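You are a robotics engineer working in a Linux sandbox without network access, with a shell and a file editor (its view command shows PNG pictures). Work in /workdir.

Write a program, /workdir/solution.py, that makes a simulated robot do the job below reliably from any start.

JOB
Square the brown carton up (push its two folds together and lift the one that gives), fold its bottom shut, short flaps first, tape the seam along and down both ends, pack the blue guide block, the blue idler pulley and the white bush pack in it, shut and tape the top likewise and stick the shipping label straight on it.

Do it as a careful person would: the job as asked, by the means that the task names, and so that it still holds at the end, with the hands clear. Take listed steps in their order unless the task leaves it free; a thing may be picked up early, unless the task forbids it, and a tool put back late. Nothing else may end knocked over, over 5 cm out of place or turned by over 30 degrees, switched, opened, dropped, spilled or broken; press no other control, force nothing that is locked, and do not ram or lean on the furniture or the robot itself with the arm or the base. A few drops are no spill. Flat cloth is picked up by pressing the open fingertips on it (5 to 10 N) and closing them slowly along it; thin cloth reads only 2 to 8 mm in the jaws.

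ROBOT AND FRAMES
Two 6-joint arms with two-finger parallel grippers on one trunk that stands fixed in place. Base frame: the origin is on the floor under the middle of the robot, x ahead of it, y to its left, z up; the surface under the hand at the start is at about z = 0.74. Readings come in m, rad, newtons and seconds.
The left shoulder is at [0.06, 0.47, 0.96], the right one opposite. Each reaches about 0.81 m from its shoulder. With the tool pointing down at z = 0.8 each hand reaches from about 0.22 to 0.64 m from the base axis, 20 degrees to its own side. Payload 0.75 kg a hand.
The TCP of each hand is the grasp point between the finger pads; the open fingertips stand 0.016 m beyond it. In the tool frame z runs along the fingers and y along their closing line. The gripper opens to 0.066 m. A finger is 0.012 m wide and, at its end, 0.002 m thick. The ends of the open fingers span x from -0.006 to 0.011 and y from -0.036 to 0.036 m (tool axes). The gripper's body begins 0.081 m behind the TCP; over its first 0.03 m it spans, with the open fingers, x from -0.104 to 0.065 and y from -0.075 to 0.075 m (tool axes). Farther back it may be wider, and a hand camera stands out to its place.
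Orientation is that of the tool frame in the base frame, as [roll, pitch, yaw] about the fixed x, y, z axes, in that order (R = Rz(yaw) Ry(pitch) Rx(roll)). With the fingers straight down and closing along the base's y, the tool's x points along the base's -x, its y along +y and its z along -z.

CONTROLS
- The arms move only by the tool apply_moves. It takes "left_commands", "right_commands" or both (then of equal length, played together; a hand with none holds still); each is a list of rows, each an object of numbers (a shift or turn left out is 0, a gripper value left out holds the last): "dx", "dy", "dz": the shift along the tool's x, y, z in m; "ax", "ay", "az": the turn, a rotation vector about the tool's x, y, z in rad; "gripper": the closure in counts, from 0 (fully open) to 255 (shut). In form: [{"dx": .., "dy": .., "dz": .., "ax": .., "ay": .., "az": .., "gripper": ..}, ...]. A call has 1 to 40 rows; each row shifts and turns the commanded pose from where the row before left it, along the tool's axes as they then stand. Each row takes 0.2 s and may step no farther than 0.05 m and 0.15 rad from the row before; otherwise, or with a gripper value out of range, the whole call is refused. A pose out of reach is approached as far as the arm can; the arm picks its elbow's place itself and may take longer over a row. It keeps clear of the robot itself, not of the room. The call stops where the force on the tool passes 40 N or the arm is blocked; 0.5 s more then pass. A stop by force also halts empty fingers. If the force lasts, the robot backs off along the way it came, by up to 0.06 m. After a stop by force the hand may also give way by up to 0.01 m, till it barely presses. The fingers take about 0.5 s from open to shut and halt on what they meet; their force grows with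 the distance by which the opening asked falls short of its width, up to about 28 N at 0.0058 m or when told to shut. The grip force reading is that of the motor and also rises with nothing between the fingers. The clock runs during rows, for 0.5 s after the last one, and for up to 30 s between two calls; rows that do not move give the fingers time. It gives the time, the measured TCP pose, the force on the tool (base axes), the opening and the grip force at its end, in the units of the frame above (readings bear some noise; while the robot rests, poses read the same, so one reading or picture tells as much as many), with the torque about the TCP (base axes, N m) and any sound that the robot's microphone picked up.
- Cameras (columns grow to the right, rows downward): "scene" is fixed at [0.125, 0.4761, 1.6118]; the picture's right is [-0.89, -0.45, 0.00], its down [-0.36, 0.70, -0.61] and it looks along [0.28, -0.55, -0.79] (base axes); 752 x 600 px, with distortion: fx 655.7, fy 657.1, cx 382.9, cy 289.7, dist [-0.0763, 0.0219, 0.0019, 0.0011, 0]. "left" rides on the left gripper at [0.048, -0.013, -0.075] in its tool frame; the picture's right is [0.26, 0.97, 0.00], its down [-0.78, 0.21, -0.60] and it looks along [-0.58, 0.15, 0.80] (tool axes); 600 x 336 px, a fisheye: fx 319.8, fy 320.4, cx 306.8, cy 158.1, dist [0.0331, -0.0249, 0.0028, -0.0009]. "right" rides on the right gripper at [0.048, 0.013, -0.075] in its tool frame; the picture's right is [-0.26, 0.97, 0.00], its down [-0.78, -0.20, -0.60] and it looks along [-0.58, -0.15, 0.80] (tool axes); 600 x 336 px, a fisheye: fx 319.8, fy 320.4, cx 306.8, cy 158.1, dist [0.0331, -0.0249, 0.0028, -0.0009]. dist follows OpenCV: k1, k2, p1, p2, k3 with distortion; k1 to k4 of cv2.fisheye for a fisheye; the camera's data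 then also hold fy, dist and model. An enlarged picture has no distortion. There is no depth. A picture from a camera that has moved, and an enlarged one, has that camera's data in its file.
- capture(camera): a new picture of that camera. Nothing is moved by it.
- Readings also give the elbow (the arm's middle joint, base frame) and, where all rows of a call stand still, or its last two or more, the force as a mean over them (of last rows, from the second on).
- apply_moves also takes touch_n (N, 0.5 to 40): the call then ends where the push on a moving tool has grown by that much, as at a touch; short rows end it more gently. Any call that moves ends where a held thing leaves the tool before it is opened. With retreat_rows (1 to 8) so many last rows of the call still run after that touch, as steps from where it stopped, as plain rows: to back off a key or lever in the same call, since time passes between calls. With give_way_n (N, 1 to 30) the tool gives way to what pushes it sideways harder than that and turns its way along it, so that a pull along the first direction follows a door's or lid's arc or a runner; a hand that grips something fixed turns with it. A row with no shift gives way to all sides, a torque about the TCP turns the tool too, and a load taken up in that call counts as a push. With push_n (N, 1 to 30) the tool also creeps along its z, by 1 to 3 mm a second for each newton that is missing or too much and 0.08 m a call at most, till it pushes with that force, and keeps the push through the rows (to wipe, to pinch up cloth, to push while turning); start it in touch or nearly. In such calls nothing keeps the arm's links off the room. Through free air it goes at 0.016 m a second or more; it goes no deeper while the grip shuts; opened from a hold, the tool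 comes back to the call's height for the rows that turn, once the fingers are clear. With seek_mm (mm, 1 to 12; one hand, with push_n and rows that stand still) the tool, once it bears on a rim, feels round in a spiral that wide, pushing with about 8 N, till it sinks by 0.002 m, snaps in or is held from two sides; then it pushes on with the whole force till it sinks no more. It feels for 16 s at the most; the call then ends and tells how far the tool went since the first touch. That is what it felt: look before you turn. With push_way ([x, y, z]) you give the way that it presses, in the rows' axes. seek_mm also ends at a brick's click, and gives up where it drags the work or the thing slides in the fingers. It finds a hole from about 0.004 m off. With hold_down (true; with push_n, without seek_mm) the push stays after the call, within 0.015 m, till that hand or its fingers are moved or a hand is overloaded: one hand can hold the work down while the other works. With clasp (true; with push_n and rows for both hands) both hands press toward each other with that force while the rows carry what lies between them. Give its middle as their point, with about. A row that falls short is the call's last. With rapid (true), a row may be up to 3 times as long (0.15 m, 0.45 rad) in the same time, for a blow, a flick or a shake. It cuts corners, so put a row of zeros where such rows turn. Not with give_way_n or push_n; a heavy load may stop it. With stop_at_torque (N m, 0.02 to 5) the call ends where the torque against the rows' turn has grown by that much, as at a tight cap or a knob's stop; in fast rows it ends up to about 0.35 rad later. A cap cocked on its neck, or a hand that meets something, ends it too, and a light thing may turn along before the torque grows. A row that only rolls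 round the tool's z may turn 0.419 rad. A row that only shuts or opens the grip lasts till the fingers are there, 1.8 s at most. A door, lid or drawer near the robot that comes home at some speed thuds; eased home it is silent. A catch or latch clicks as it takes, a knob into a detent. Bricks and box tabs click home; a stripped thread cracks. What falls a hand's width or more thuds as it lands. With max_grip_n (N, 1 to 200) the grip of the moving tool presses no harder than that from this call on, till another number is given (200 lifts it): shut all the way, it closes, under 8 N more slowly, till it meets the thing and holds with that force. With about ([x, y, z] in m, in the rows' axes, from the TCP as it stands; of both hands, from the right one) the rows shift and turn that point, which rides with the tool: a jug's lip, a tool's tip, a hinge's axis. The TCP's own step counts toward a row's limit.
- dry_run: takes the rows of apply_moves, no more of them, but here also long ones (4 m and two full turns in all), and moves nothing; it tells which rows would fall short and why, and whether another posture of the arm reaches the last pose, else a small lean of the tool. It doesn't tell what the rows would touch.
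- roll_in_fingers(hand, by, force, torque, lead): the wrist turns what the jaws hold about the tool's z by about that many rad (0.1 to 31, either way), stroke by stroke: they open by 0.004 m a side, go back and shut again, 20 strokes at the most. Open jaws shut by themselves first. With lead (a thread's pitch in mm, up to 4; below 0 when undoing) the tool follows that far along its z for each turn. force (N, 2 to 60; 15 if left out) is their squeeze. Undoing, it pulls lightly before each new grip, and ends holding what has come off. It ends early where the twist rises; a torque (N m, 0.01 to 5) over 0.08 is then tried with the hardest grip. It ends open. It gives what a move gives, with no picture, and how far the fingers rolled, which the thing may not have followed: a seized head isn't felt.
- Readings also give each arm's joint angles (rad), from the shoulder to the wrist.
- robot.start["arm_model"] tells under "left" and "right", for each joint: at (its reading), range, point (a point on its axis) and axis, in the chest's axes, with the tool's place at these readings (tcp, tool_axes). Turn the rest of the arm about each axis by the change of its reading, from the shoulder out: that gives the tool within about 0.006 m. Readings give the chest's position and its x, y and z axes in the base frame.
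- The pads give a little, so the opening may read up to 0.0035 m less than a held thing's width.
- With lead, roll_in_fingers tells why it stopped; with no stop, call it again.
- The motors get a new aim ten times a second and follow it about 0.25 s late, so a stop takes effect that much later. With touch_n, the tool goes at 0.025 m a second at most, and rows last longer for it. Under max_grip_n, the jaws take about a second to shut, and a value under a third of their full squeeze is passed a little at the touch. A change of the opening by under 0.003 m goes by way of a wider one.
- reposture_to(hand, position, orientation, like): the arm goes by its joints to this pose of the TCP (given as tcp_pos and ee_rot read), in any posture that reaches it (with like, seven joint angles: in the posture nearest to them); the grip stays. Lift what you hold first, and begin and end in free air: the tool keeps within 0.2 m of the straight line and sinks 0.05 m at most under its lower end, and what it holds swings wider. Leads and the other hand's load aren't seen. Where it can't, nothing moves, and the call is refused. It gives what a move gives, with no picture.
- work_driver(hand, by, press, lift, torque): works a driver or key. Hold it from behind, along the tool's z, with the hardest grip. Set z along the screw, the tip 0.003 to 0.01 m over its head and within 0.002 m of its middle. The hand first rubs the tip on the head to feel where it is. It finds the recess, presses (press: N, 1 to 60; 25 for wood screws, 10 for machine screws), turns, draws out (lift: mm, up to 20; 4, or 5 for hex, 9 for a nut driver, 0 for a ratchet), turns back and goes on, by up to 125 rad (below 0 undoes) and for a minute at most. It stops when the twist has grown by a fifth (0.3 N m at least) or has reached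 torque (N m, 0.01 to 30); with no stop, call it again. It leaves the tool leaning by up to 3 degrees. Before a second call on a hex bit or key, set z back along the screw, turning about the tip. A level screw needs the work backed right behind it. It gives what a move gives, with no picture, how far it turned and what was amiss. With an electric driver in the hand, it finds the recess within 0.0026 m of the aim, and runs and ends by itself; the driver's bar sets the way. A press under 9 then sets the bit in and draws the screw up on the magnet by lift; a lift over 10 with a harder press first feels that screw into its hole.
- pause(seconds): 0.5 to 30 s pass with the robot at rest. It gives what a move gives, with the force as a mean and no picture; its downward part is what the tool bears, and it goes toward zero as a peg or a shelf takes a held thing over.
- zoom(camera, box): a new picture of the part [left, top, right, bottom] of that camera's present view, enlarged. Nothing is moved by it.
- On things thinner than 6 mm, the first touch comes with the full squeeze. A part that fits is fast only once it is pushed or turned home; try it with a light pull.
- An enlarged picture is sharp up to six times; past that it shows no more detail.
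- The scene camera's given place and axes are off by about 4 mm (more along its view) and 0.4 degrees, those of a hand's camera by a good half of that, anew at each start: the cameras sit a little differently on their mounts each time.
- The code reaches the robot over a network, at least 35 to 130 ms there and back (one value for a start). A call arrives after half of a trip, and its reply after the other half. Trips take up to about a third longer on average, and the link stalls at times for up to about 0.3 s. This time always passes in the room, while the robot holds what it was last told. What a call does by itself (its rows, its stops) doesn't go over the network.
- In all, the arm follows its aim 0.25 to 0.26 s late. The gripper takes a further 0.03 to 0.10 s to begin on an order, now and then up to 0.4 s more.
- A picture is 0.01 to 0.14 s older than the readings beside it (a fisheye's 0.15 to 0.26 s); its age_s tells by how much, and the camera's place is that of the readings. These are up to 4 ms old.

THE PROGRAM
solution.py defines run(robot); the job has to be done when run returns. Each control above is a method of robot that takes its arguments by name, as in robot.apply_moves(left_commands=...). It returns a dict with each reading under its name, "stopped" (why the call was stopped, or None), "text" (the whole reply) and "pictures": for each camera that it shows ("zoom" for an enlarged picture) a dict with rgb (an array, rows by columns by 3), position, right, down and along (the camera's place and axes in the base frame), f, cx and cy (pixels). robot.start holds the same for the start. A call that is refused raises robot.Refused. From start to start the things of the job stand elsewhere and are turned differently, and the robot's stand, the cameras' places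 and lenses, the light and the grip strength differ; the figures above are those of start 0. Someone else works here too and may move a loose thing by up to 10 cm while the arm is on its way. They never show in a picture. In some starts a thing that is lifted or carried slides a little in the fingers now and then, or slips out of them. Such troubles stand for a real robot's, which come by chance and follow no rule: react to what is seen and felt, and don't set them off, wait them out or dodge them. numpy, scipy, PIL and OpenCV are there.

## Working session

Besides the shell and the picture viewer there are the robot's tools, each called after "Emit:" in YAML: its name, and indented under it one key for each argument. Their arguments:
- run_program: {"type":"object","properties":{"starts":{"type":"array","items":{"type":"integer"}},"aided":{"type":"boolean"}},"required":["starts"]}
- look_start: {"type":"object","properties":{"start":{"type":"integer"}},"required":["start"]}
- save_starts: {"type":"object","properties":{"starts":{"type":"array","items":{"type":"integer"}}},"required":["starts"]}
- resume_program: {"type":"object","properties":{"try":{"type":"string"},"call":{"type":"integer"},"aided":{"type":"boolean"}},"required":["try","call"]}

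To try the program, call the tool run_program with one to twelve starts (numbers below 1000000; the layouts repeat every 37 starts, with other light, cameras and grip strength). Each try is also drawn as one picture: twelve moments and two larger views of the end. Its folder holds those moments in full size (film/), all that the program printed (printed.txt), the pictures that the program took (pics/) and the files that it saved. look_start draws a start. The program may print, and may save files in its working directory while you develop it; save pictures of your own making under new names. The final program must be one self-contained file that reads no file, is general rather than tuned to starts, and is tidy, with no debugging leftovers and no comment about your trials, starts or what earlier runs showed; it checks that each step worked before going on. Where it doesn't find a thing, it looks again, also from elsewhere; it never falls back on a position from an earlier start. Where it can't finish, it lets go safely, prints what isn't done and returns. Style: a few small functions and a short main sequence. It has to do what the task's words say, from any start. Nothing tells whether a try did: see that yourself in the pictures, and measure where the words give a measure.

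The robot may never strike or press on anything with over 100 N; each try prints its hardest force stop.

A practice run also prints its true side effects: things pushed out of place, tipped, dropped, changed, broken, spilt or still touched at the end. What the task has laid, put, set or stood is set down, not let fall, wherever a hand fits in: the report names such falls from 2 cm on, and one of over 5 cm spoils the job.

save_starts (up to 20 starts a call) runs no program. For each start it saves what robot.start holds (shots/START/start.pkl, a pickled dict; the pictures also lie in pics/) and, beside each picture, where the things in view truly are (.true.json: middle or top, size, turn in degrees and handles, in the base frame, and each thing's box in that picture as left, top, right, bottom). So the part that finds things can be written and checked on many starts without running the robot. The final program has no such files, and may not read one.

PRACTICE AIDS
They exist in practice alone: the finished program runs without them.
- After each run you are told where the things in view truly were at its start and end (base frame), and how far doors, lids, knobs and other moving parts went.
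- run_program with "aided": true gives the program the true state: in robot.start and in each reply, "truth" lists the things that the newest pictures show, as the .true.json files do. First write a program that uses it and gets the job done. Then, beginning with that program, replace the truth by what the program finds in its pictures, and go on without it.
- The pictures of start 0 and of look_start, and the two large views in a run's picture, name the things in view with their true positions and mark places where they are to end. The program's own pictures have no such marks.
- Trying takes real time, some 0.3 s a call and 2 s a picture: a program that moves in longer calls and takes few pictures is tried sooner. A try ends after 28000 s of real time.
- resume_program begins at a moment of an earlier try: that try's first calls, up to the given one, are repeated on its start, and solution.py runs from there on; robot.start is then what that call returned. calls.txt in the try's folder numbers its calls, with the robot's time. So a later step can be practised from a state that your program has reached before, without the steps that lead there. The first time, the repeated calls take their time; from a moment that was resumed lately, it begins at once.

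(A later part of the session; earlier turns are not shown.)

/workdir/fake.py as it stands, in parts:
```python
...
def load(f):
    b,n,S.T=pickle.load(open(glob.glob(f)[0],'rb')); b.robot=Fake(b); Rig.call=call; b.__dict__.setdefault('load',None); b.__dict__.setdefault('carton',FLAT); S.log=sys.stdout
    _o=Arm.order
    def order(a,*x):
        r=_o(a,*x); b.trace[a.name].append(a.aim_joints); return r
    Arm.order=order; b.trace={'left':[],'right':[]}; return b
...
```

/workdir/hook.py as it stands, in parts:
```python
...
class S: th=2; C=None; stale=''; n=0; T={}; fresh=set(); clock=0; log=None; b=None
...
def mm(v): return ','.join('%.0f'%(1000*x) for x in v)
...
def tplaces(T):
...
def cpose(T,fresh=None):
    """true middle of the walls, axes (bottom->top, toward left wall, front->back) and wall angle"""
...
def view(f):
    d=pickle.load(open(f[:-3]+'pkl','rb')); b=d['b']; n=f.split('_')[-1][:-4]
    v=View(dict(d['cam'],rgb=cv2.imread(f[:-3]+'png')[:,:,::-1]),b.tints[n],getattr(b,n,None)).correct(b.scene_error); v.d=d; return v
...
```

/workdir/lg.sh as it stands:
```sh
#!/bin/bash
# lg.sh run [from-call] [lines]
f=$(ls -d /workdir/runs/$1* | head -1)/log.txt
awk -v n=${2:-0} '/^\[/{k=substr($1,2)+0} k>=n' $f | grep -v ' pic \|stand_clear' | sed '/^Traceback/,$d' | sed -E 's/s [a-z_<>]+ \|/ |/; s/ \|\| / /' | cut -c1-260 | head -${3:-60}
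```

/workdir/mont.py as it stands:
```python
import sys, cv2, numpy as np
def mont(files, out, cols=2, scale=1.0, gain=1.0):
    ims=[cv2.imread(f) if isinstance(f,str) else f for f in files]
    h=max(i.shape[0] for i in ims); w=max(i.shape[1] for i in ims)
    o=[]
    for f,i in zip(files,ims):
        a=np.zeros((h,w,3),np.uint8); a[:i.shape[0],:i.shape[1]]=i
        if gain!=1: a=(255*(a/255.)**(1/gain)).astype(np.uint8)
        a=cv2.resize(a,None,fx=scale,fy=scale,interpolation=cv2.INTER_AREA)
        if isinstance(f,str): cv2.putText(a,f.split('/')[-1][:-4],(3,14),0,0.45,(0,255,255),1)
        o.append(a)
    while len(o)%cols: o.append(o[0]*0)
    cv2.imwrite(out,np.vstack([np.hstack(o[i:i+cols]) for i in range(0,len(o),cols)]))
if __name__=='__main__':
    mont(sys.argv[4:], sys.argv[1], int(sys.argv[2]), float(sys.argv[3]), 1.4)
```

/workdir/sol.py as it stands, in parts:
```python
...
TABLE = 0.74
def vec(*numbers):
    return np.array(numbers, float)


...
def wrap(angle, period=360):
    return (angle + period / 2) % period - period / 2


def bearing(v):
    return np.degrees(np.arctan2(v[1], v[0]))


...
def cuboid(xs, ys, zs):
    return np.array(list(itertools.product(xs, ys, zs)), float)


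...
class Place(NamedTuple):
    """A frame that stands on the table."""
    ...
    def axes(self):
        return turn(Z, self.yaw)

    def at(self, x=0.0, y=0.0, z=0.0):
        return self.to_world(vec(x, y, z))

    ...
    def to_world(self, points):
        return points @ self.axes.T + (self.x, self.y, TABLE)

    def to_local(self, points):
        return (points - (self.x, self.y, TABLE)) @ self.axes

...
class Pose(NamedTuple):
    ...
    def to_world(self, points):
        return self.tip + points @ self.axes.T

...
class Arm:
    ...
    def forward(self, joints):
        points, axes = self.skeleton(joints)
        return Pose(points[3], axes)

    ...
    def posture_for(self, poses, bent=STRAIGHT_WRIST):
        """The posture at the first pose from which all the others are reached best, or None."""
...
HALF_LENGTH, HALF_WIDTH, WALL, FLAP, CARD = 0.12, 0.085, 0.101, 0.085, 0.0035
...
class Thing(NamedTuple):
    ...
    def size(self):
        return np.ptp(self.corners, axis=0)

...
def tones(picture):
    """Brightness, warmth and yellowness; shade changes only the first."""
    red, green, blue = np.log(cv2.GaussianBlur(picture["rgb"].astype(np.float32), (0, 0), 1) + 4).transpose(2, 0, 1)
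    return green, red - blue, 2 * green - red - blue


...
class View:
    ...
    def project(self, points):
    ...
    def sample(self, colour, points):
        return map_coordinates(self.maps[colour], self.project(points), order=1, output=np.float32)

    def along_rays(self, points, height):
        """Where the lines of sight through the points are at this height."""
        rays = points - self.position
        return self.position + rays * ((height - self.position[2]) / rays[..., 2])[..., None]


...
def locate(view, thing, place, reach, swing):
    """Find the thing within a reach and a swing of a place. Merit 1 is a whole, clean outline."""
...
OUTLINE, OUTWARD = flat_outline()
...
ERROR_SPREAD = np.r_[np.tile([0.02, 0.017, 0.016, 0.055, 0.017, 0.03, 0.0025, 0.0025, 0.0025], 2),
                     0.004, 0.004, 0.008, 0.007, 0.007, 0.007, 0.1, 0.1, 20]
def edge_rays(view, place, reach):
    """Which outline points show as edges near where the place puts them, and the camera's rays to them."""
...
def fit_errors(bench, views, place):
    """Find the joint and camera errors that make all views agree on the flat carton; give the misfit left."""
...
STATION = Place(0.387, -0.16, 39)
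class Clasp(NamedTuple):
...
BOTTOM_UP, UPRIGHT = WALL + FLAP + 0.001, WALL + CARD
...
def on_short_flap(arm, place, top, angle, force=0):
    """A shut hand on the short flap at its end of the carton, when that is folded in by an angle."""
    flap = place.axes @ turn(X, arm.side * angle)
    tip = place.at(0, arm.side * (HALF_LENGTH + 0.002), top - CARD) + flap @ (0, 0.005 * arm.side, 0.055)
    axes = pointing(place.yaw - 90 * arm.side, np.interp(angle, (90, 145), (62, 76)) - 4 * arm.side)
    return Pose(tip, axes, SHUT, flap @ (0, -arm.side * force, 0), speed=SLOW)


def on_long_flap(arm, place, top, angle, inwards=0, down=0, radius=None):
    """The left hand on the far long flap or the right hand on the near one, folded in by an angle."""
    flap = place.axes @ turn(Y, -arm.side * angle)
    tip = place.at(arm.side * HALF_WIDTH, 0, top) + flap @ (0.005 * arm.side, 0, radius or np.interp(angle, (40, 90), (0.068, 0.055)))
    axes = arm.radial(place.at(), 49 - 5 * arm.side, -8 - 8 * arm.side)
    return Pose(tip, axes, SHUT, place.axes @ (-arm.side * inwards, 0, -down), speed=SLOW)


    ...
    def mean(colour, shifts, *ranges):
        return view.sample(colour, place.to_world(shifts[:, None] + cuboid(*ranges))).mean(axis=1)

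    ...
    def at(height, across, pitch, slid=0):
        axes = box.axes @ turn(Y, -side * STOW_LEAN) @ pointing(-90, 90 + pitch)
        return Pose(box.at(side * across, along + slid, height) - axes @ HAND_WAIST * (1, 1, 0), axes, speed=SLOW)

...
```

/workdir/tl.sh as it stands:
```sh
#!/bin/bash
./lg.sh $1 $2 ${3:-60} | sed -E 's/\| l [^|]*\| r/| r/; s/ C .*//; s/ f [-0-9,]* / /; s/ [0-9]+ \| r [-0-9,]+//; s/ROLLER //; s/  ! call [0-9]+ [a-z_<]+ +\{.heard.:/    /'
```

View /workdir/tmp/a.png

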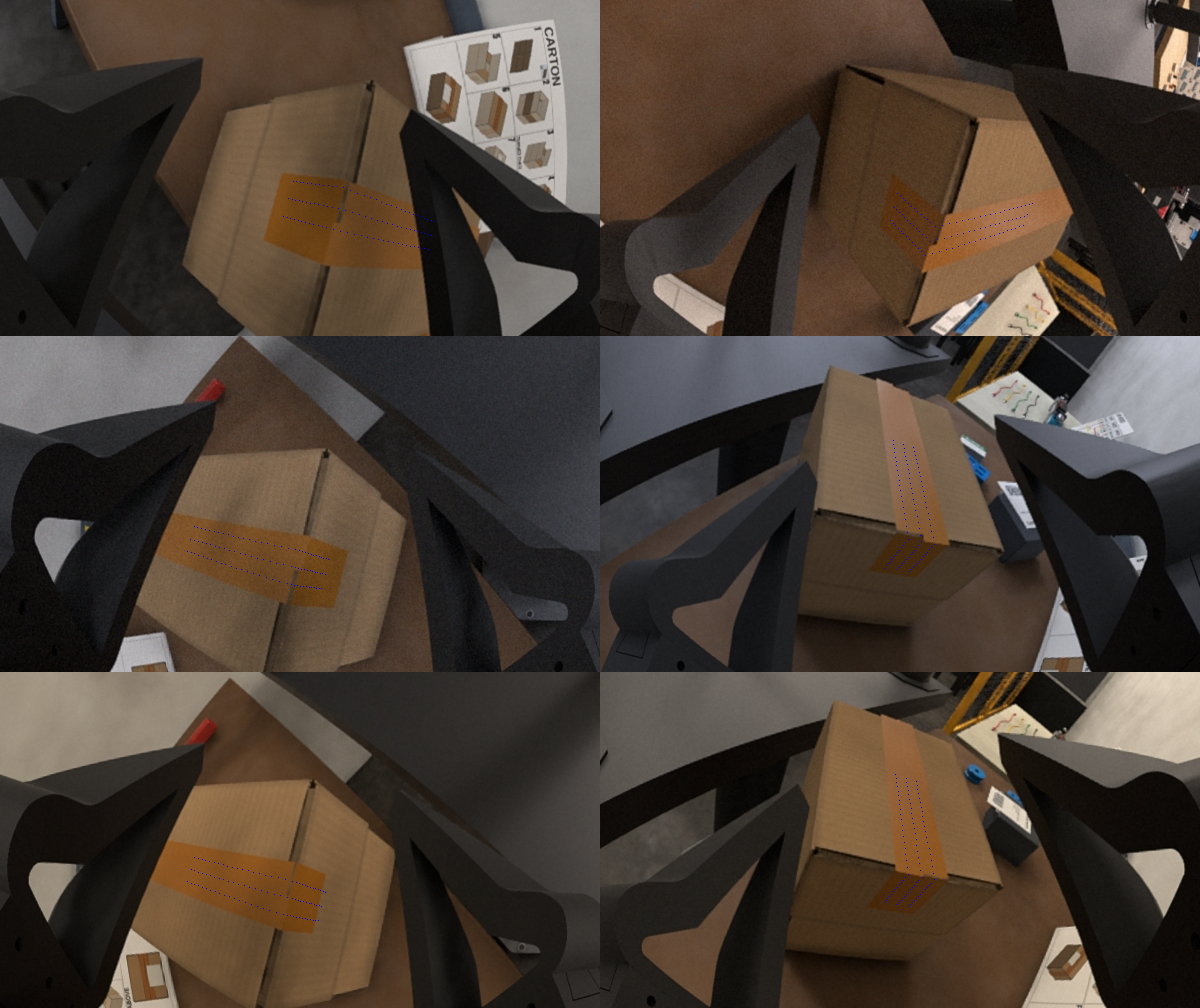

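```bash
cd /workdir && cat tmp/legs.py; cat > tmp/tp2.py <<'E'
import sys; sys.path.insert(0,'/workdir')
from hook import *
import glob
for r in sys.argv[1:]:
  k=0
  for f in sorted(glob.glob(f'runs/{r}/my/*.pkl')):
    d=pickle.load(open(f,'rb'))
    if 'is_taped' not in d['who']: continue
    v=view(f); b=d['b']; place=b.places['carton']; top=BOTTOM_UP if b.carton.size[2]>.18 else UPRIGHT; arm=v.arm; end=arm.side*(HALF_LENGTH+CARD)
    l,w,y=tones(v.picture); v.maps['w']=w; v.maps['y']=y; k+=1
    if k>2: break
    for al,h in ((np.linspace(0,end,8),[top]),([end],top-np.arange(.01,.08,.01))):
        g=lambda m,a: v.sample(m,place.to_world(cuboid(a,al,h))).reshape(len(a),-1)
        print(f[5:], 'w',(g('w',(-.012,0,.012)).max(0)-g('w',(-.05,.05)).max(0)).round(2),'card',g('w',(-.05,.05)).mean().round(2),b.tints[arm.name][0].round(2))
E
python3 tmp/tp2.py 093_start1 093_start4 093_start5
```

```text
import sys,glob; sys.path.insert(0,'/workdir')
from hook import *
ims=[]
for f in sys.argv[2:]:
    v=view(f); b=v.d['b']; p=b.places['carton']; top=float(sys.argv[1]); side=v.arm.side
    xs=np.arange(-.09,.09,.0005); zs=np.arange(.01,-.11,-.0005)
    P=np.stack([*np.meshgrid(xs,zs)],-1); P=np.stack([P[...,0],np.full(P.shape[:2],side*.1235),top+P[...,1]],-1)
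    r,c=v.project(p.to_world(P)); im=cv2.remap(v.picture['rgb'][:,:,::-1].copy(),c.astype('f4'),r.astype('f4'),1)
    for z in range(0,110,10): cv2.line(im,(0,20+2*z),(12 if z%50 else 30,20+2*z),(0,0,255))
    ims.append(im); t=v.sample('tape',p.to_world(P))[:,150:210].mean(1); print(f,zs[t>.5].min())
cv2.imwrite('tmp/a.png',np.hstack(ims))
093_start1/my/228_left.pkl w [-0.36  0.39  0.53  0.53  0.52  0.51  0.52  0.64] card 0.4 0.52
093_start1/my/228_left.pkl w [ 1.01  1.    0.96  0.98  0.97  0.41 -0.01  0.  ] card 0.52 0.52
093_start1/my/232_right.pkl w [0.11 0.08 0.1  0.13 0.22 0.43 0.59 0.54] card 0.64 0.66
093_start1/my/232_right.pkl w [0.55 0.59 0.72 0.76 0.74 0.05 0.01 0.02] card 0.77 0.66
093_start4/my/201_left.pkl w [0.58 0.59 0.59 0.58 0.61 0.56 0.67 0.69] card 0.46 0.46
093_start4/my/201_left.pkl w [ 0.76  0.89  0.95  0.9   0.87  0.9   0.6  -0.  ] card 0.45 0.46
093_start4/my/205_right.pkl w [0.14 0.16 0.18 0.25 0.33 0.42 0.52 0.88] card 0.43 0.43
093_start4/my/205_right.pkl w [ 0.91  0.9   0.91  0.89  0.76 -0.01  0.01  0.02] card 0.53 0.43
093_start5/my/222_left.pkl w [0.69 0.68 0.68 0.68 0.72 0.73 0.68 0.75] card 0.67 0.68
093_start5/my/222_left.pkl w [ 1.03  1.    0.97  0.4   0.01 -0.01 -0.    0.  ] card 0.67 0.68
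093_start5/my/226_right.pkl w [0.25 0.29 0.35 0.41 0.51 0.53 0.62 0.82] card 0.69 0.69
093_start5/my/226_right.pkl w [ 0.87  0.87  0.86  0.82  0.85  0.13 -0.01 -0.02] card 0.82 0.69
```

```bash
cd /workdir && ./lg.sh 093_start3 112 80 | grep -v "see " | cut -c1-200
```

```text
[117] 204 | l 366,-67,814 e -3,-4,4 f -2,5,0 o0 | r 406,-315,813 e 2,1,3 f 0,0,1 o0 C 399,-232,747 y7 up0 p0 w2
[118] 206 | l 364,-63,749 e -5,0,2 f -4,6,19 o0 | r 406,-315,756 e 2,1,9 f -12,-6,31 o0 C 399,-231,746 y7 up-0 p-0 w2
  ! call 119 bear<slide_flat stopped in row 1 (right hand): the force on the tool passed its limit at 41 N (the readings are from after the stop); the commanded pose is now the measured one {}
[120] 208 | r 407,-314,756 e 3,1,9 f -10,-4,32 o0 C 400,-231,747 y7 up0 p0 w2
[120] 208 | l 364,-63,750 e 1,-0,1 f -2,3,6 o0 | r 407,-314,756 e 3,1,9 f -10,-4,32 o0 C 400,-231,747 y7 up0 p0 w2
[121] 209 | r 405,-315,756 e 1,0,6 f 4,2,4 o0 C 399,-232,747 y7 up0 p0 w2
[122] 213 | l 362,-70,807 e -0,1,-3 f 2,-2,-2 o0 | r 366,-321,817 e 2,0,7 f -1,0,-2 o0 C 386,-237,747 y2 up0 p0 w2
[128] 227 | l 566,195,1071 e 199,215,230 f -2,1,-1 o0 | r 389,-468,846 e -1,-1,1 f -0,0,1 o11 C 386,-237,747 y2 up-0 p-0 w2
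    FLIP left reposture<<genexpr>
[130] 232 | l 369,-24,845 e 2,-4,4 f -3,2,0 o0 C 386,-237,747 y2 up0 p0 w2
[131] 236 | l 372,-25,744 e 6,-5,3 f -2,17,2 o0 | r 392,-444,746 e 4,-7,1 f 3,-17,2 o9 C 387,-236,747 y2 up-0 p0 w2
[132] 239 | l 377,-22,742 e 11,-2,1 f 0,7,-0 o0 | r 387,-379,872 e 2,-3,3 f 3,-7,3 o10 C 388,-203,810 y1 up0 p0 w51
[133] 242 | l 377,-21,741 e 10,-1,-0 f -0,6,-1 o0 | r 382,-273,911 e 2,-4,1 f -4,-7,13 o10 C 384,-150,829 y0 up-0 p0 w92
[134] 244 | l 378,-67,745 e 9,3,-4 f -4,12,0 o0 | r 383,-321,912 e 1,-8,2 f -0,-7,14 o10 C 386,-196,832 y0 up0 p2 w91
[135] 244 | l 378,-67,746 e 9,3,-3 f -3,12,1 o0 | r 383,-321,912 e 1,-8,2 f 1,-6,9 o10 C 386,-196,832 y0 up0 p2 w91
[136] 247 | l 365,127,900 e 6,-3,1 f 3,-2,-2 o0 | r 380,-313,913 e -2,-0,3 f -1,-1,4 o11 C 383,-192,829 y1 up1 p0 w92
[137] 249 | r 376,-203,867 e 0,-2,0 f -3,-3,5 o10 C 377,-138,803 y2 up0 p-0 w135
[139] 258 | r 382,-318,973 e 0,1,3 f 1,0,-2 o11 C 379,-199,829 y3 up0 p0 w90
    FLIP left reposture<<genexpr>
[145] 273 | l 249,43,973 e -1,-1,10 f -3,3,-1 o66 C 379,-199,829 y3 up-0 p0 w90
===== 4 stand it on end
[149] 283 | l 446,33,1011 e 80,55,56 f -0,1,1 o60 | r 384,-373,954 e -1,-0,-1 f -0,-0,1 o0 C 379,-199,829 y3 up0 p0 w90
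    FLIP left reposture<<genexpr>
[151] 288 | l 365,-22,952 e -2,-1,-3 f -1,0,1 o60 C 379,-199,829 y3 up-0 p0 w90
[152] 290 | l 374,-71,824 e 4,0,-1 f -4,13,4 o60 | r 386,-324,826 e 4,-1,1 f -0,-12,8 o0 C 381,-201,829 y2 up0 p0 w90
[153] 298 | l 306,-63,922 e -1,-1,-8 f -5,5,-3 o60 | r 467,-260,928 e 1,-2,-2 f 2,-8,-0 o0 C 398,-165,932 y39 up-91 p-0 w88
[154] 300 | l 307,-64,869 e -1,-2,-2 f -8,10,2 o60 | r 468,-261,871 e 2,-3,0 f 6,-11,4 o0 C 398,-166,877 y39 up-90 p0 w88 bt2
[155] 303 | l 277,-24,1021 e 1,-1,-5 f 0,0,-1 o60 | r 497,-296,1023 e -1,1,-3 f 1,1,-2 o0 C 397,-165,876 y39 up-90 p0 w89
===== 5 fold the bottom shut
    FLIP left reposture<<genexpr>
[162] 327 | l 299,-54,1041 e -1,-5,8 f -1,3,-0 o0 | r 472,-284,1034 e -2,-0,0 f -4,-0,-1 o0 C 397,-165,876 y39 up-90 p0 w89
  ! call 163 fold_pair<fold_short stopped in row 18 (right hand): the force on the tool passed its limit at 44 N (the readings are from after the stop); the commanded pose is now the measured one {}
[163] 331 | l 344,-119,907 e 0,0,0 f 4,-9,2 o0 | r 441,-235,930 e 0,0,0 f -1,-1,3 o0 C 397,-166,876 y40 up-90 p-0 w88 fb1 lb112 rb87
  ! call 164 fold_pair<fold_short stopped in row 5 (right hand): the force on the tool passed its limit at 41 N (the readings are from after the stop); the commanded pose is now the measured one {}
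[164] 333 | l 345,-110,911 e 0,0,0 f -1,5,1 o0 | r 442,-235,929 e 0,0,0 f 0,0,6 o0 C 398,-166,876 y40 up-90 p-0 w88 fb1 lb111 rb89
[168] 346 | l 293,-52,1033 e 2,-0,-0 f -2,3,-1 o0 | r 459,-292,1035 e 2,-1,2 f -5,-2,-2 o0 C 382,-172,876 y36 up-90 p-0 w90 bb-1 fb1 lb61 rb48
[169] 350 | l 331,-113,896 e -2,-0,-7 f -2,5,2 o0 | r 416,-229,904 e 2,-0,1 f -1,2,5 o0 C 383,-172,876 y36 up-90 p-0 w90 bb-1 fb1 lb126 rb122
[170] 352 | l 323,-102,878 e -1,-0,-5 f -1,4,0 o0 | r 426,-240,883 e 4,0,0 f -2,4,3 o0 C 383,-172,876 y36 up-90 p-0 w90 bb-1 fb1 lb150 rb151
[172] 380 | l 331,-112,1027 e -2,0,-0 f -3,6,-2 o0 | r 418,-230,1027 e 3,0,-0 f -0,0,-2 o0 C 383,-172,876 y36 up-90 p-0 w90 bb-1 fb1 lb91 rb94
[176] 391 | l 474,-109,1045 e 5,-3,-4 f -5,6,-2 o0 | r 283,-240,1053 e 0,-4,4 f 1,1,1 o0 C 383,-172,876 y36 up-90 p0 w90 bb-1 fb1 lb91 rb94
[177] 396 | l 442,-133,960 e -7,-13,41 f 4,-2,19 o0 | r 351,-189,959 e 1,0,1 f -1,1,8 o0 C 381,-174,876 y35 up-90 p-0 w90 bb21 fb65 ft1 lb91 rb94
[178] 401 | l 470,-110,1058 e 1,-4,-11 f 7,-7,2 o0 | r 282,-235,1072 e -2,0,3 f 0,0,-2 o0 C 380,-171,876 y35 up-90 p0 w89 bb8 bt1 fb31 lb91 rb93
[182] 414 | l 269,-33,1027 e 0,1,0 f 0,1,2 o60 | r 472,-325,1028 e 2,-3,1 f -3,-0,-1 o0 C 380,-172,876 y35 up-90 p-0 w89 bb8 fb31 lb91 rb93
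[183] 416 | l 297,-77,900 e 0,-2,3 f -12,18,4 o60 | r 446,-282,900 e 5,-1,3 f 11,-12,4 o0 C 384,-180,876 y35 up-90 p-0 w88 bb8 fb31 lb91 rb93
[184] 419 | l 315,-62,903 e 7,-0,-6 f -3,6,-5 o60 | r 470,-261,909 e 4,-3,0 f 3,-10,1 o0 C 406,-162,882 y37 up-90 p-1 w88 bb8 fb31 lb91 rb93
[185] 420 | l 316,-62,900 e 8,-0,8 f -11,18,9 o59 | r 473,-260,900 e 7,-2,8 f 8,-14,10 o0 C 407,-162,876 y37 up-90 p0 w88 bb8 fb31 lb91 rb93
[186] 423 | l 276,-22,1047 e -1,1,0 f 2,-0,-3 o60 | r 498,-297,1045 e 1,-0,-2 f 1,1,-2 o0 C 404,-161,876 y37 up-90 p0 w88 bb8 fb31 lb91 rb93
[190] 439 | l 310,-48,1036 e 1,-2,3 f -0,2,-0 o0 | r 479,-283,1037 e 1,0,3 f -2,-0,1 o0 C 404,-162,876 y37 up-90 p0 w88 bb8 fb31 lb91 rb93
[191] 444 | l 348,-108,898 e -5,-1,-5 f -4,8,4 o0 | r 443,-229,905 e 9,-7,2 f 5,1,10 o0 C 394,-178,876 y38 up-90 p0 w88 bb-1 bt-2 fb48 lb128 rb123
[192] 445 | l 344,-98,883 e -0,-2,0 f -1,1,4 o0 | r 450,-235,887 e 7,-2,5 f 1,3,9 o0 C 394,-178,876 y38 up-90 p-0 w88 bb-5 bt-1 fb59 lb150 rb146
[194] 474 | l 353,-108,1028 e 1,-2,1 f -3,7,-2 o0 | r 437,-224,1027 e 2,-1,-0 f 0,1,-2 o0 C 399,-177,876 y36 up-90 p-0 w89 bb-1 bt1 fb32 lb92 rb94
```

```bash
cd /workdir && for r in 1 3 4 5; do echo $r; grep "see carton[12]\|FIT" runs/093_start$r/log.txt | grep -v "carton1[1-7]\|carton1[0-9]/" | cut -c5-150 | head -12; done; ls runs/093_start3/my | grep scene.png | tail -7 | tr '\n' ' '
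```

```text
1
FIT 11 0.86 ['-3,7,-5,19,27,10', '18,-2,2,-48,9,2'] ['-2,2,1', '-2,-3,2'] 0,1,3,7,-3,-1
see carton272/0 390,-160 y39.0 m0.69 ERR -1,-0 y0.2
see carton272/0 390,-160 y37.5 m0.54 ERR -1,-1 y-1.3
see carton272/0 390,-160 y37.5 m0.69 ERR -2,0 y-1.3
see carton239/0 390,-162 y39.0 m0.69 ERR -1,-0 y-0.5
see carton239/0 392,-165 y41.0 m0.71 ERR 3,-1 y0.9
see carton187/0 390,-162 y38.5 m0.75 ERR 1,2 y-1.6
see carton239/0 395,-173 y41.0 m0.73 ERR 3,-3 y2.1
see carton187/0 392,-167 y39.5 m0.75 ERR -0,3 y0.6
see carton239/0 397,-177 y39.5 m0.72 ERR 3,-1 y0.9
see carton187/0 397,-174 y38.0 m0.75 ERR 3,2 y-0.6
see carton239/0 399,-184 y40.5 m0.73 ERR 2,-3 y2.3
3
FIT 11 1.19 ['-15,-1,12,71,42,53', '-12,-9,7,36,39,12'] ['-1,1,-1', '-2,0,-2'] -0,-1,-3,6,-3,-6
see carton272/0 387,-166 y36.5 m0.71 ERR -10,-1 y-2.4
see carton272/0 389,-167 y36.5 m0.60 ERR -7,-2 y-2.4
see carton272/0 376,-175 y36.0 m0.55 ERR -6,-3 y-0.2
see carton272/0 374,-171 y35.0 m0.66 ERR -8,2 y-1.2
see carton272/0 376,-171 y35.0 m0.72 ERR -7,1 y-1.3
see carton272/0 372,-179 y35.0 m0.70 ERR -8,-8 y0.5
see carton272/0 369,-178 y35.0 m0.75 ERR -11,-6 y0.5
see carton272/0 396,-169 y37.0 m0.70 ERR -9,-7 y0.1
see carton272/0 394,-164 y35.5 m0.74 ERR -11,-3 y-1.4
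see carton272/0 391,-176 y36.0 m0.73 ERR -7,1 y-0.3
4
FIT 12 0.72 ['-7,-1,5,37,39,-49', '14,1,2,-27,27,-22'] ['-2,-1,-0', '4,3,-5'] -1,0,-1,-0,-3,8
see carton272/0 391,-160 y36.5 m0.50 ERR -5,2 y-0.7
see carton272/0 391,-160 y37.0 m0.34 ERR -5,2 y-0.2
see carton272/0 393,-162 y38.0 m0.62 ERR -5,2 y0.6
see carton239/0 392,-164 y40.0 m0.65 ERR -6,2 y-0.3
see carton239/0 393,-169 y40.0 m0.72 ERR -4,-1 y-0.5
see carton187/0 392,-166 y40.0 m0.72 ERR -5,2 y-0.5
see carton239/0 397,-175 y40.0 m0.73 ERR -3,-1 y-0.1
see carton187/0 393,-171 y38.5 m0.72 ERR -6,3 y-1.6
see carton239/0 399,-180 y39.0 m0.71 ERR -3,-1 y-0.8
see carton187/0 397,-176 y38.0 m0.70 ERR -5,3 y-1.8
see carton239/0 392,-167 y38.0 m0.73 ERR -4,-1 y-0.8
5
FIT 12 0.74 ['29,-11,14,-76,-1,-1', '6,3,-1,-20,-0,-50'] ['1,4,-2', '-1,1,-1'] 3,0,-5,2,0,-4
see carton272/0 389,-158 y37.0 m0.46 ERR -1,-1 y0.7
see carton272/0 391,-158 y36.5 m0.35 ERR 1,-1 y0.2
see carton272/0 389,-160 y36.0 m0.49 ERR -1,-2 y-0.3
see carton239/0 383,-166 y37.0 m0.51 ERR -2,-4 y-1.1
see carton239/0 385,-166 y37.5 m0.64 ERR 1,-2 y-0.6
see carton187/0 385,-164 y37.0 m0.62 ERR 1,0 y-1.1
see carton239/0 389,-173 y38.5 m0.65 ERR 2,-4 y0.8
see carton187/0 387,-170 y35.5 m0.64 ERR 0,0 y-2.2
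see carton239/0 391,-179 y37.0 m0.61 ERR 2,-4 y-0.5
see carton187/0 389,-175 y35.5 m0.61 ERR 0,0 y-2.0
see carton239/0 393,-183 y36.0 m0.61 ERR -0,-3 y-1.2
144_scene.png 161_scene.png 167_scene.png 175_scene.png 181_scene.png 189_scene.png 197_scene.png 
```

```bash
cd /workdir && grep "see " runs/093_start3/log.txt | head -24 | cut -c5-100; cat > tmp/ov.py <<'E'
"""ov.py pkl... : overlay the carton model at the place found next"""
import sys; sys.path.insert(0,'/workdir')
from hook import *
S.log=sys.stdout
def draw(im,v,thing,p,col,k,o):
    for s in thing.solids:
        r,c=v.project(p.to_world(s)); cv2.polylines(im,[cv2.convexHull(((np.c_[c,r]-o+.5)*k).astype('i4'))],True,col,1)
if __name__=='__main__':
  ims=[]
  for f in sys.argv[2:]:
    v=view(f); b=v.d['b']; th=eval(sys.argv[1]); p,m=locate(v,th,b.places['carton'],.15,30); c,R=cpose(v.d['T'],v.d['fresh']); t=Place(c[0],c[1],wrap(bearing(R[:,1])-90,180))
    r,c=v.project(p.at(z=.13)); o=np.clip(vec(c,r)-120,0,None).astype(int); cr=lambda a:cv2.resize(a[o[1]:o[1]+240,o[0]:o[0]+240],None,fx=2.5,fy=2.5)
    im=cr(v.picture['rgb'][:,:,::-1]); draw(im,v,th,p,(0,0,255),2.5,o); draw(im,v,th,t,(0,255,0),2.5,o)
    ims.append(np.hstack([im,cr(np.dstack([(v.maps['card']*127+127).astype('u1')]*3))])); print(p,t,m)
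  cv2.imwrite('tmp/a.png',np.vstack(ims))
E
python3 tmp/ov.py "standing_box(BOTTOM_UP,0,0)" runs/093_start3/my/161_scene.pkl
```

```text
see carton11/0 502,-266 y15.5 m0.88 ERR -10,-12 y0.5
see carton11/0 504,-253 y15.5 m0.87 ERR -8,1 y0.7
see label75/0 567,71 y12.5 m0.82 ERR -9,3 y0.5
see guide block28/0 439,85 y-50.5 m0.86 ERR -10,2 y0.5
see idler pulley26/0 308,237 y101.5 m0.81 ERR -10,3 y43.5
see bush pack30/0 308,42 y21.0 m0.74 ERR -11,4 y1.0
see tape gun53/0 539,-597 y-5.5 m0.72 ERR -1,1 y0.5
see guide block28/0 439,85 y-50.5 m0.85 ERR -10,2 y0.5
see guide block52/90 437,76 y-47.5 m0.72 ERR -12,-7 y3.5
see guide block28/0 440,87 y-50.0 m0.54 ERR -9,4 y1.0
see guide block52/90 435,105 y-73.5 m0.30 ERR -14,22 y-22.5
see guide block28/0 419,219 y0.5 m0.82 ERR -10,3 y0.5
see guide block52/90 417,209 y0.0 m0.82 ERR -12,-7 y0.0
see idler pulley26/0 308,237 y-83.5 m0.82 ERR -10,3 y38.5
see idler pulley54/90 305,225 y166.5 m0.83 ERR -13,-9 y-71.5
see bush pack30/0 308,41 y20.0 m0.76 ERR -11,3 y0.0
see bush pack45/90 307,35 y14.5 m0.45 ERR -12,-3 y-5.5
see bush pack30/0 308,41 y20.5 m0.77 ERR -11,3 y0.5
see bush pack45/90 307,35 y14.0 m0.46 ERR -12,-3 y-6.0
see bush pack30/0 311,42 y20.5 m0.87 ERR -8,4 y0.5
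see bush pack45/90 305,33 y21.0 m0.39 ERR -14,-5 y1.0
see bush pack70/90 301,32 y21.5 m0.53 ERR -18,-6 y1.5
see guide block28/0 419,219 y0.5 m0.82 ERR -10,3 y0.5
see guide block52/90 417,209 y0.0 m0.82 ERR -12,-7 y0.0
Place(x=np.float64(0.387), y=np.float64(-0.16646186608615043), yaw=np.float64(36.5)) Place(x=np.float64(0.38479260441904867), y=np.float64(-0.23390670937696162), yaw=np.float64(52.69570032091178)) 0.7104930723784824
```

View /workdir/tmp/a.png

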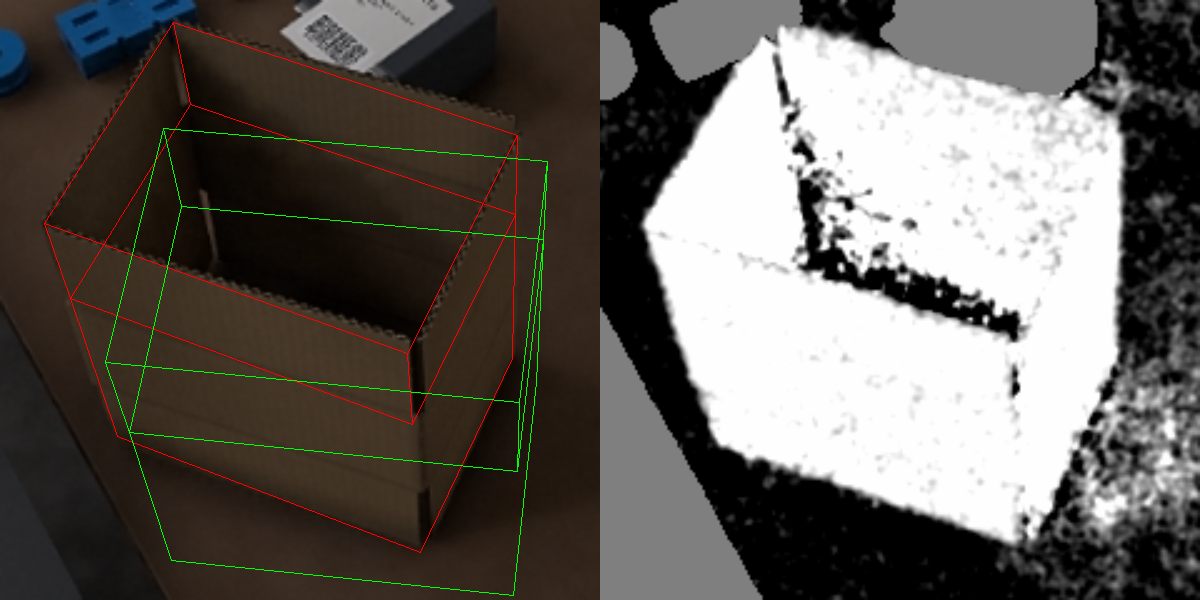

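```bash
cd /workdir && ls runs/093_start3/my | grep -c jpg; ls runs/093_start3/pics | sed -n '1,8p' | tr '\n' ' '; ls runs/093_start3/pics | wc -l; grep -o "<[a-z]* [-0-9,]* " runs/093_start3/log.txt | head -8 | tr '\n' ' '; python3 - <<'E'
import cv2,numpy as np
ims=[cv2.imread(f'/workdir/runs/093_start3/my/m{n}.jpg') for n in (163,176,177,178)]
print([i is None for i in ims])
ims=[cv2.resize(np.clip(i[100:450,150:550]*1.6,0,255).astype('u1'),None,fx=1.3,fy=1.3) for i in ims if i is not None]
if ims: cv2.imwrite('/workdir/tmp/a.png',np.vstack([np.hstack(ims[:2]),np.hstack(ims[2:])]))
E
```

```text
0
000_left.json 000_left.png 000_right.json 000_right.png 000_scene.json 000_scene.png 004_scene.json 004_scene.png 96
<block -10,3,1  <block -10,-6,-1  <block -10,-5,-1  <pack -6,-7,-5  <pack -9,-5,-6  <pack -9,-6,-6  [True, True, True, True][ WARN:0@0.008] global loadsave.cpp:275 findDecoder imread_('/workdir/runs/093_start3/my/m163.jpg'): can't open/read file: check file path/integrity
[ WARN:0@0.008] global loadsave.cpp:275 findDecoder imread_('/workdir/runs/093_start3/my/m176.jpg'): can't open/read file: check file path/integrity
[ WARN:0@0.008] global loadsave.cpp:275 findDecoder imread_('/workdir/runs/093_start3/my/m177.jpg'): can't open/read file: check file path/integrity
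[ WARN:0@0.008] global loadsave.cpp:275 findDecoder imread_('/workdir/runs/093_start3/my/m178.jpg'): can't open/read file: check file path/integrity
```

View /workdir/tmp/a.png

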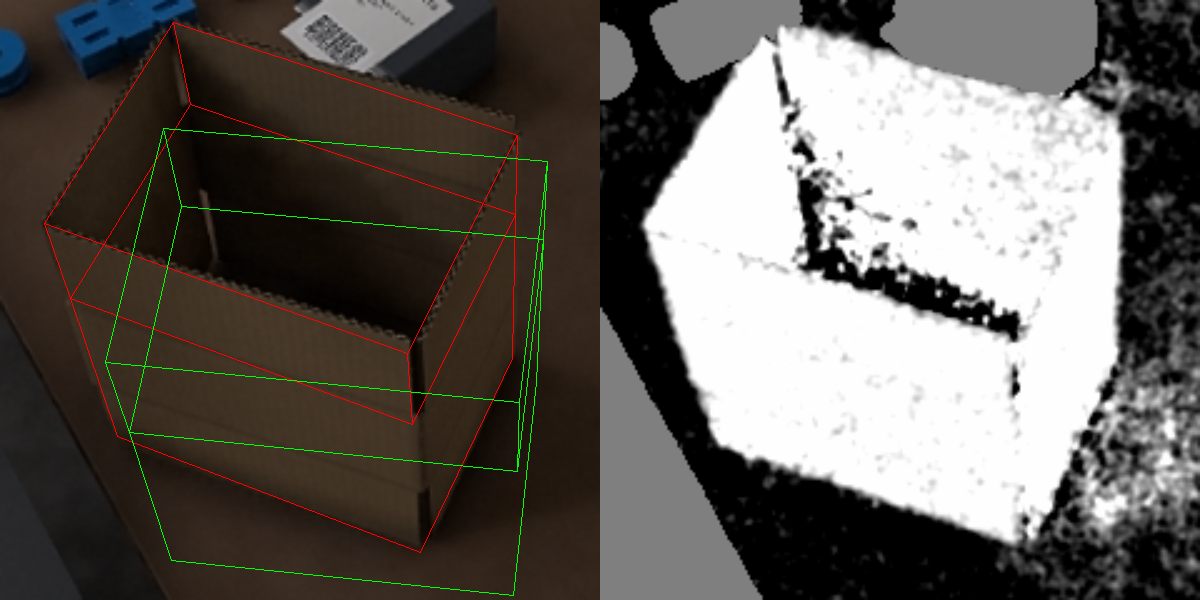

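```bash
cd /workdir && cat > tmp/cal.py <<'E'
import sys; sys.path.insert(0,'/workdir')
from hook import *
import glob,sol,copy
S.log=open(os.devnull,'w')
def load(r):
    fs=sorted(glob.glob(f'runs/{r}/my/*.pkl')); n=int(glob.glob(f'runs/{r}/state/1@*')[0].split('@')[1][:-4]); vs=[view(f) for f in fs if int(f.split('/')[-1][:3])<=n]
    b=vs[-1].d['b']; hands=[v for v in vs if v.arm]
    for v in hands: v.arm=getattr(b,v.arm.name)
    return b,[vs[-1]]+hands,tplaces(vs[-1].d['T'])['carton']
def tips(b,qs): return np.array([a.forward(q+a.joint_error).tip for a,q in qs])
def test(b): return [(a,a.posture_for([p])) for a in b.arms for p in (on_short_flap(a,STATION,BOTTOM_UP,90),on_long_flap(a,STATION,BOTTOM_UP,0))]
if __name__=='__main__':
  for r in sys.argv[1:]:
    b,vs,t=load(r); qs=test(b); m=fit_errors(b,vs,b.places['carton']); A=tips(b,qs); p=b.places['carton']
    ray=(STATION.at(z=.19)-vs[0].position)@vs[0].axes
    per=[]
    for v in vs:
        g,rays=edge_rays(v,p,.005); h=p.to_local(v.along_rays(v.position+rays@v.axes.T,TABLE+OUTLINE[g,2])); per.append('%d:%.1f'%(g.sum(),1e3*np.abs(np.sum((h-OUTLINE[g])*OUTWARD[g],1)).mean()))
    old=ERROR_SPREAD.copy(); ERROR_SPREAD[24:]=.0005,.0005,.3; m2=fit_errors(b,vs,t); B=tips(b,qs); ERROR_SPREAD[:]=old
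    s=STATION.at(z=.19)-vs[0].along_rays(vs[0].position+vs[0].axes@ray,TABLE+.19)
    print(r,'%.2f %.2f'%(m*1e3,m2*1e3),'place',mm(p.at()-t.at()),'scene',mm(s),'tips',*[mm(x) for x in A-B]); print('   ',*per)
E
python3 tmp/cal.py 093_start1 093_start3 093_start4 093_start5 088_start3 089_start22 089_start29 089_start32
```

```text
093_start1 0.86 0.88 place -1,2,0 scene -1,1,0 tips -0,0,-1 -0,0,-1 -1,1,-0 -1,1,0
    130:0.6 98:0.5 113:0.6 136:0.9 62:0.4 85:0.7 124:0.8 110:0.7 87:0.7 102:0.6 89:0.5
093_start3 1.20 1.39 place -8,1,0 scene -6,1,0 tips -3,-1,-2 -3,-2,-3 -3,2,-3 -2,1,-4
    160:0.3 97:0.9 78:0.8 119:0.9 72:1.6 78:1.1 90:0.6 118:0.9 93:1.1 99:1.1 85:0.6
093_start4 0.71 1.13 place -8,2,0 scene -5,2,0 tips -4,-0,-2 -5,-2,-2 -3,3,-2 -3,2,-2
    153:0.2 80:0.4 73:0.4 109:0.5 132:0.5 82:0.7 79:0.5 95:0.5 96:0.4 92:0.8 72:1.1 76:0.7
093_start5 0.74 0.76 place -1,-2,0 scene -0,-1,0 tips -1,-1,-0 -1,-1,-0 0,-1,-1 0,-0,-1
    159:0.4 102:0.6 94:0.9 127:0.6 136:0.6 83:0.6 85:0.7 105:0.5 126:0.5 91:0.7 104:0.5 95:0.4
088_start3 1.11 1.62 place -10,1,0 scene -7,1,0 tips -4,-1,-2 -4,-2,-3 -3,2,-4 -3,1,-5
    160:0.3 98:1.0 78:0.9 118:0.9 72:1.9 76:0.9 92:0.7 117:1.1 93:0.9 97:0.9 85:0.5
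089_start22 2.04 2.36 place -15,-11,0 scene -12,-9,-0 tips -11,-7,0 -10,-9,0 -5,-5,25 -5,-11,12
    113:0.5 73:1.2 94:1.3 71:1.4 24:3.3 24:2.8 23:3.2 0:nan 0:nan 17:3.6 66:0.7 99:1.2 76:1.4 27:3.0 25:2.9 22:3.4 0:nan 0:nan 9:4.4
089_start29 0.76 0.78 place 1,-1,0 scene 1,-0,0 tips 0,-0,0 0,-0,0 1,-1,0 1,-1,0
    77:1.7 96:0.4 107:0.6 92:0.4 83:0.5 90:0.4 125:0.6 97:0.5 95:0.4 80:0.7
089_start32 0.83 0.88 place -0,-4,0 scene -0,-3,0 tips -1,-1,1 -1,-1,2 1,-2,-1 1,-2,-1
    130:0.7 97:0.5 113:0.6 143:0.7 70:0.5 77:0.5 96:0.5 125:0.8 86:0.7 101:0.8 88:0.6/workdir/tmp/cal.py:18: RuntimeWarning: Mean of empty slice.
  g,rays=edge_rays(v,p,.005); h=p.to_local(v.along_rays(v.position+rays@v.axes.T,TABLE+OUTLINE[g,2])); per.append('%d:%.1f'%(g.sum(),1e3*np.abs(np.sum((h-OUTLINE[g])*OUTWARD[g],1)).mean()))
numpy/_core/_methods.py:144: RuntimeWarning: invalid value encountered in scalar divide
  ret = ret.dtype.type(ret / rcount)
```

```bash
cd /workdir && for r in 1 4 5; do echo $r; grep "roll_tape" runs/093_start$r/log.txt | head -13 | sed -E 's/s [a-z_<>]+ \|/ |/; s/\| l [^|]*\|/|/; s/\|\|.*//' | cut -c1-150 | sed -n '1,3p;9,12p'; done
```

```text
1
  ! call 200 follows<roll_tape  {'heard': 'rip'}
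[200] 449 | r 601,-376,940 e 3,3,-6 f 12,-7,-5 o22 ROLLER 2,-137,-49 sl149 hand149 F 5,-13,-5 t88 
[201] 450 | r 600,-377,940 e 3,2,-7 f 12,-8,-6 o22 ROLLER -0,-136,-48 sl149 hand149 F 4,-13,-6 t88 
[205] 459 | r 453,-203,1114 e 1,-4,2 f 3,0,7 o22 ROLLER -1,-43,12 sl88 hand88 F 2,-2,7 t89 
[206] 465 | r 452,-203,1114 e 0,-3,2 f 2,0,4 o22 ROLLER -1,-41,12 sl88 hand88 F 2,-1,4 t89 
[207] 466 | r 451,-204,1114 e -1,-4,2 f 0,-1,1 o22 ROLLER -3,-42,12 sl88 hand88 F -0,-1,1 t89 
  ! call 208 follows<roll_tape  {'heard': 'rip, rip, rip'}
4
[173] 422 | r 603,-380,938 e 1,-0,-9 f 11,-8,-6 o22 ROLLER 1,-137,-56 sl147 hand149 F 4,-13,-6 t89 
[174] 423 | r 603,-380,938 e 0,-0,-9 f 4,-5,-6 o22 ROLLER 1,-137,-56 sl147 hand149 F -0,-7,-6 t89 
  ! call 175 follows<roll_tape  {'heard': 'rip'}
[178] 432 | r 453,-206,1114 e 1,-5,1 f 3,0,8 o22 ROLLER -2,-42,12 sl89 hand87 F 2,-2,8 t90 
[179] 438 | r 453,-207,1114 e 0,-5,1 f 2,-0,6 o22 ROLLER -4,-40,13 sl89 hand87 F 2,-2,6 t90 
[180] 439 | r 453,-207,1114 e 0,-5,1 f 2,-1,7 o22 ROLLER -4,-40,13 sl89 hand87 F 1,-2,7 t90 
  ! call 181 follows<roll_tape  {'heard': 'rip, rip, rip'}
5
  ! call 194 follows<roll_tape  {'heard': 'rip'}
[194] 453 | r 585,-393,940 e 0,-4,-6 f 11,-8,-6 o22 ROLLER -4,-136,-52 sl148 hand148 F 4,-13,-6 t89 
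[195] 454 | r 585,-392,941 e 1,-3,-5 f 0,-4,-5 o22 ROLLER -1,-137,-51 sl147 hand148 F -2,-3,-5 t89 
  ! call 199 follows<roll_tape  {'heard': 'rip'}
[199] 462 | r 447,-210,1115 e 2,-5,4 f 2,-1,8 o22 ROLLER -2,-46,12 sl88 hand87 F 1,-2,8 t90 
[200] 468 | r 447,-209,1115 e 1,-5,3 f 2,1,6 o22 ROLLER -3,-46,12 sl88 hand87 F 2,-1,6 t90 
[201] 469 | r 446,-210,1115 e 1,-5,4 f 3,1,7 o22 ROLLER -3,-46,12 sl88 hand87 F 3,-1,7 t90 
```

```bash
cd /workdir && ./lg.sh 093_start5 443 40 | cut -c1-130; ls runs/093_start5/my | grep png | tail -9 | tr '\n' ' '; python3 mont.py tmp/a.png 3 0.6 $(ls runs/093_start5/my/*right.png | tail -6)
```

```text
[444] 1130 | r 546,-330,1175 e 2,-5,5 f -4,1,-7 o22 ROLLER -11,-181,79 sl93 hand90 F -3,3,-7 t87 C 393,-165,876 y38 up-90 p-0 w90 
  ! call 445 lay_gun<put_gun stopped in row 32 (right hand): the held thing left the tool; the commanded pose is now the measured 
[445] 1137 | r 562,-533,926 e 0,0,0 f -0,2,0 o0 C 393,-165,876 y38 up-90 p-0 w90 bb90 fb90 rb93
[446] 1141 | r 456,-638,814 e 6,-1,9 f 0,0,1 o0 C 393,-165,876 y38 up-90 p-0 w90 rb93
[447] 1146 | r 434,-566,986 e 3,-2,5 f -2,3,-2 o66 C 393,-165,876 y38 up-90 p-0 w90 bb90 fb90 rb93
[455] 1161 | r 488,-576,1061 e 2,0,7 f -3,1,-0 o66 C 393,-165,876 y38 up-90 p-0 w90 fb90 rb93
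[458] 1164 | r 574,-560,1068 e 0,2,7 f -2,1,-1 o66 C 393,-165,876 y38 up-90 p-0 w90 rb93
    see tape gun48/180 604,-552 y171.0 m0.32 ERR 5,52 y0.0
[461] 1170 | r 294,-612,1057 e 1,-1,6 f 3,-3,2 o66 C 393,-165,876 y38 up-90 p-0 w90 rb93
[464] 1175 | r 473,-433,1058 e -2,-1,4 f 0,0,1 o66 C 393,-165,876 y38 up-90 p-0 w90 bb90 fb90 lb92 rb93
[467] 1179 | r 345,-568,1055 e 2,-4,5 f -2,2,-1 o66 C 393,-165,876 y38 up-90 p-0 w90 fb90 rb93
FAILED step 6 call 469 1180s: the tape gun is not to be seen C 393,-165,876 y38 up-90 p-0 w90 fb90 rb93
428_left.png 449_right.png 451_scene.png 454_scene.png 457_right.png 460_right.png 463_right.png 466_right.png 469_right.png 
```

View /workdir/tmp/a.png

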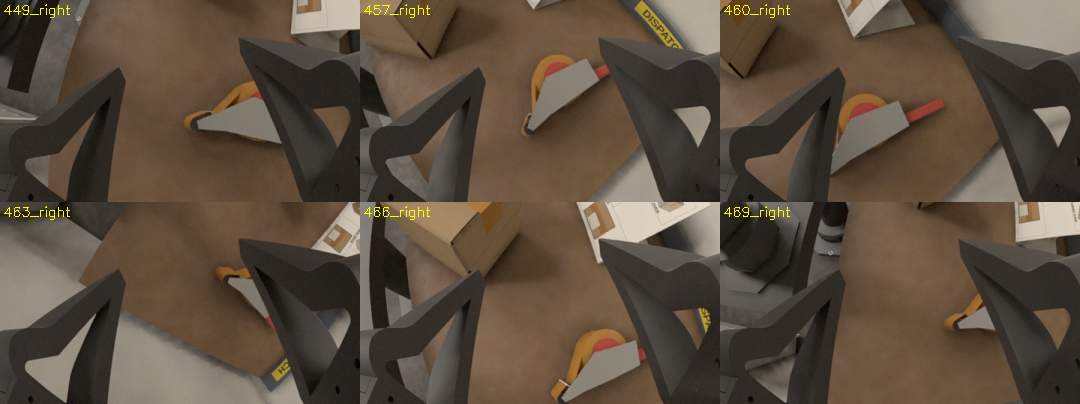

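```bash
cd /workdir && ls -d runs/*/state/1@* | tr '\n' ' ' | sed 's/runs.//g; s/.state.1//g'; cat > tmp/cal2.py <<'E'
from cal import *
import multiprocessing
def prep(r):
    b,vs,t=load(r); fit_errors(b,vs,b.places['carton']); p=b.places['carton']; si=[edge_rays(v,p,.005) for v in vs]
    for v in vs:
        v.drag=getattr(v.d['b'],v.arm.name).drag if v.arm else 0; v.maps=v.d=None; v.picture.pop('rgb')
    return r,b,vs,t,p,si
if __name__=='__main__':
    with multiprocessing.Pool(2) as P: pickle.dump(P.map(prep,sys.argv[1:]),open('tmp/cal.pkl','wb'))
E
```

```text
053_start0@47.pkl 053_start13@47.pkl 053_start24@47.pkl 053_start6@45.pkl 081_start0@47.pkl 081_start1@45.pkl 081_start2@44.pkl 081_start4@48.pkl 082_start0@47.pkl 082_start1@45.pkl 082_start2@44.pkl 082_start4@48.pkl 087_start0@47.pkl 087_start1@45.pkl 087_start2@44.pkl 087_start4@48.pkl 088_start0@47.pkl 088_start1@45.pkl 088_start3@45.pkl 088_start4@48.pkl 089_start0@47.pkl 089_start22@76.pkl 089_start29@42.pkl 089_start32@44.pkl 093_start1@45.pkl 093_start3@45.pkl 093_start4@48.pkl 093_start5@48.pkl 
```

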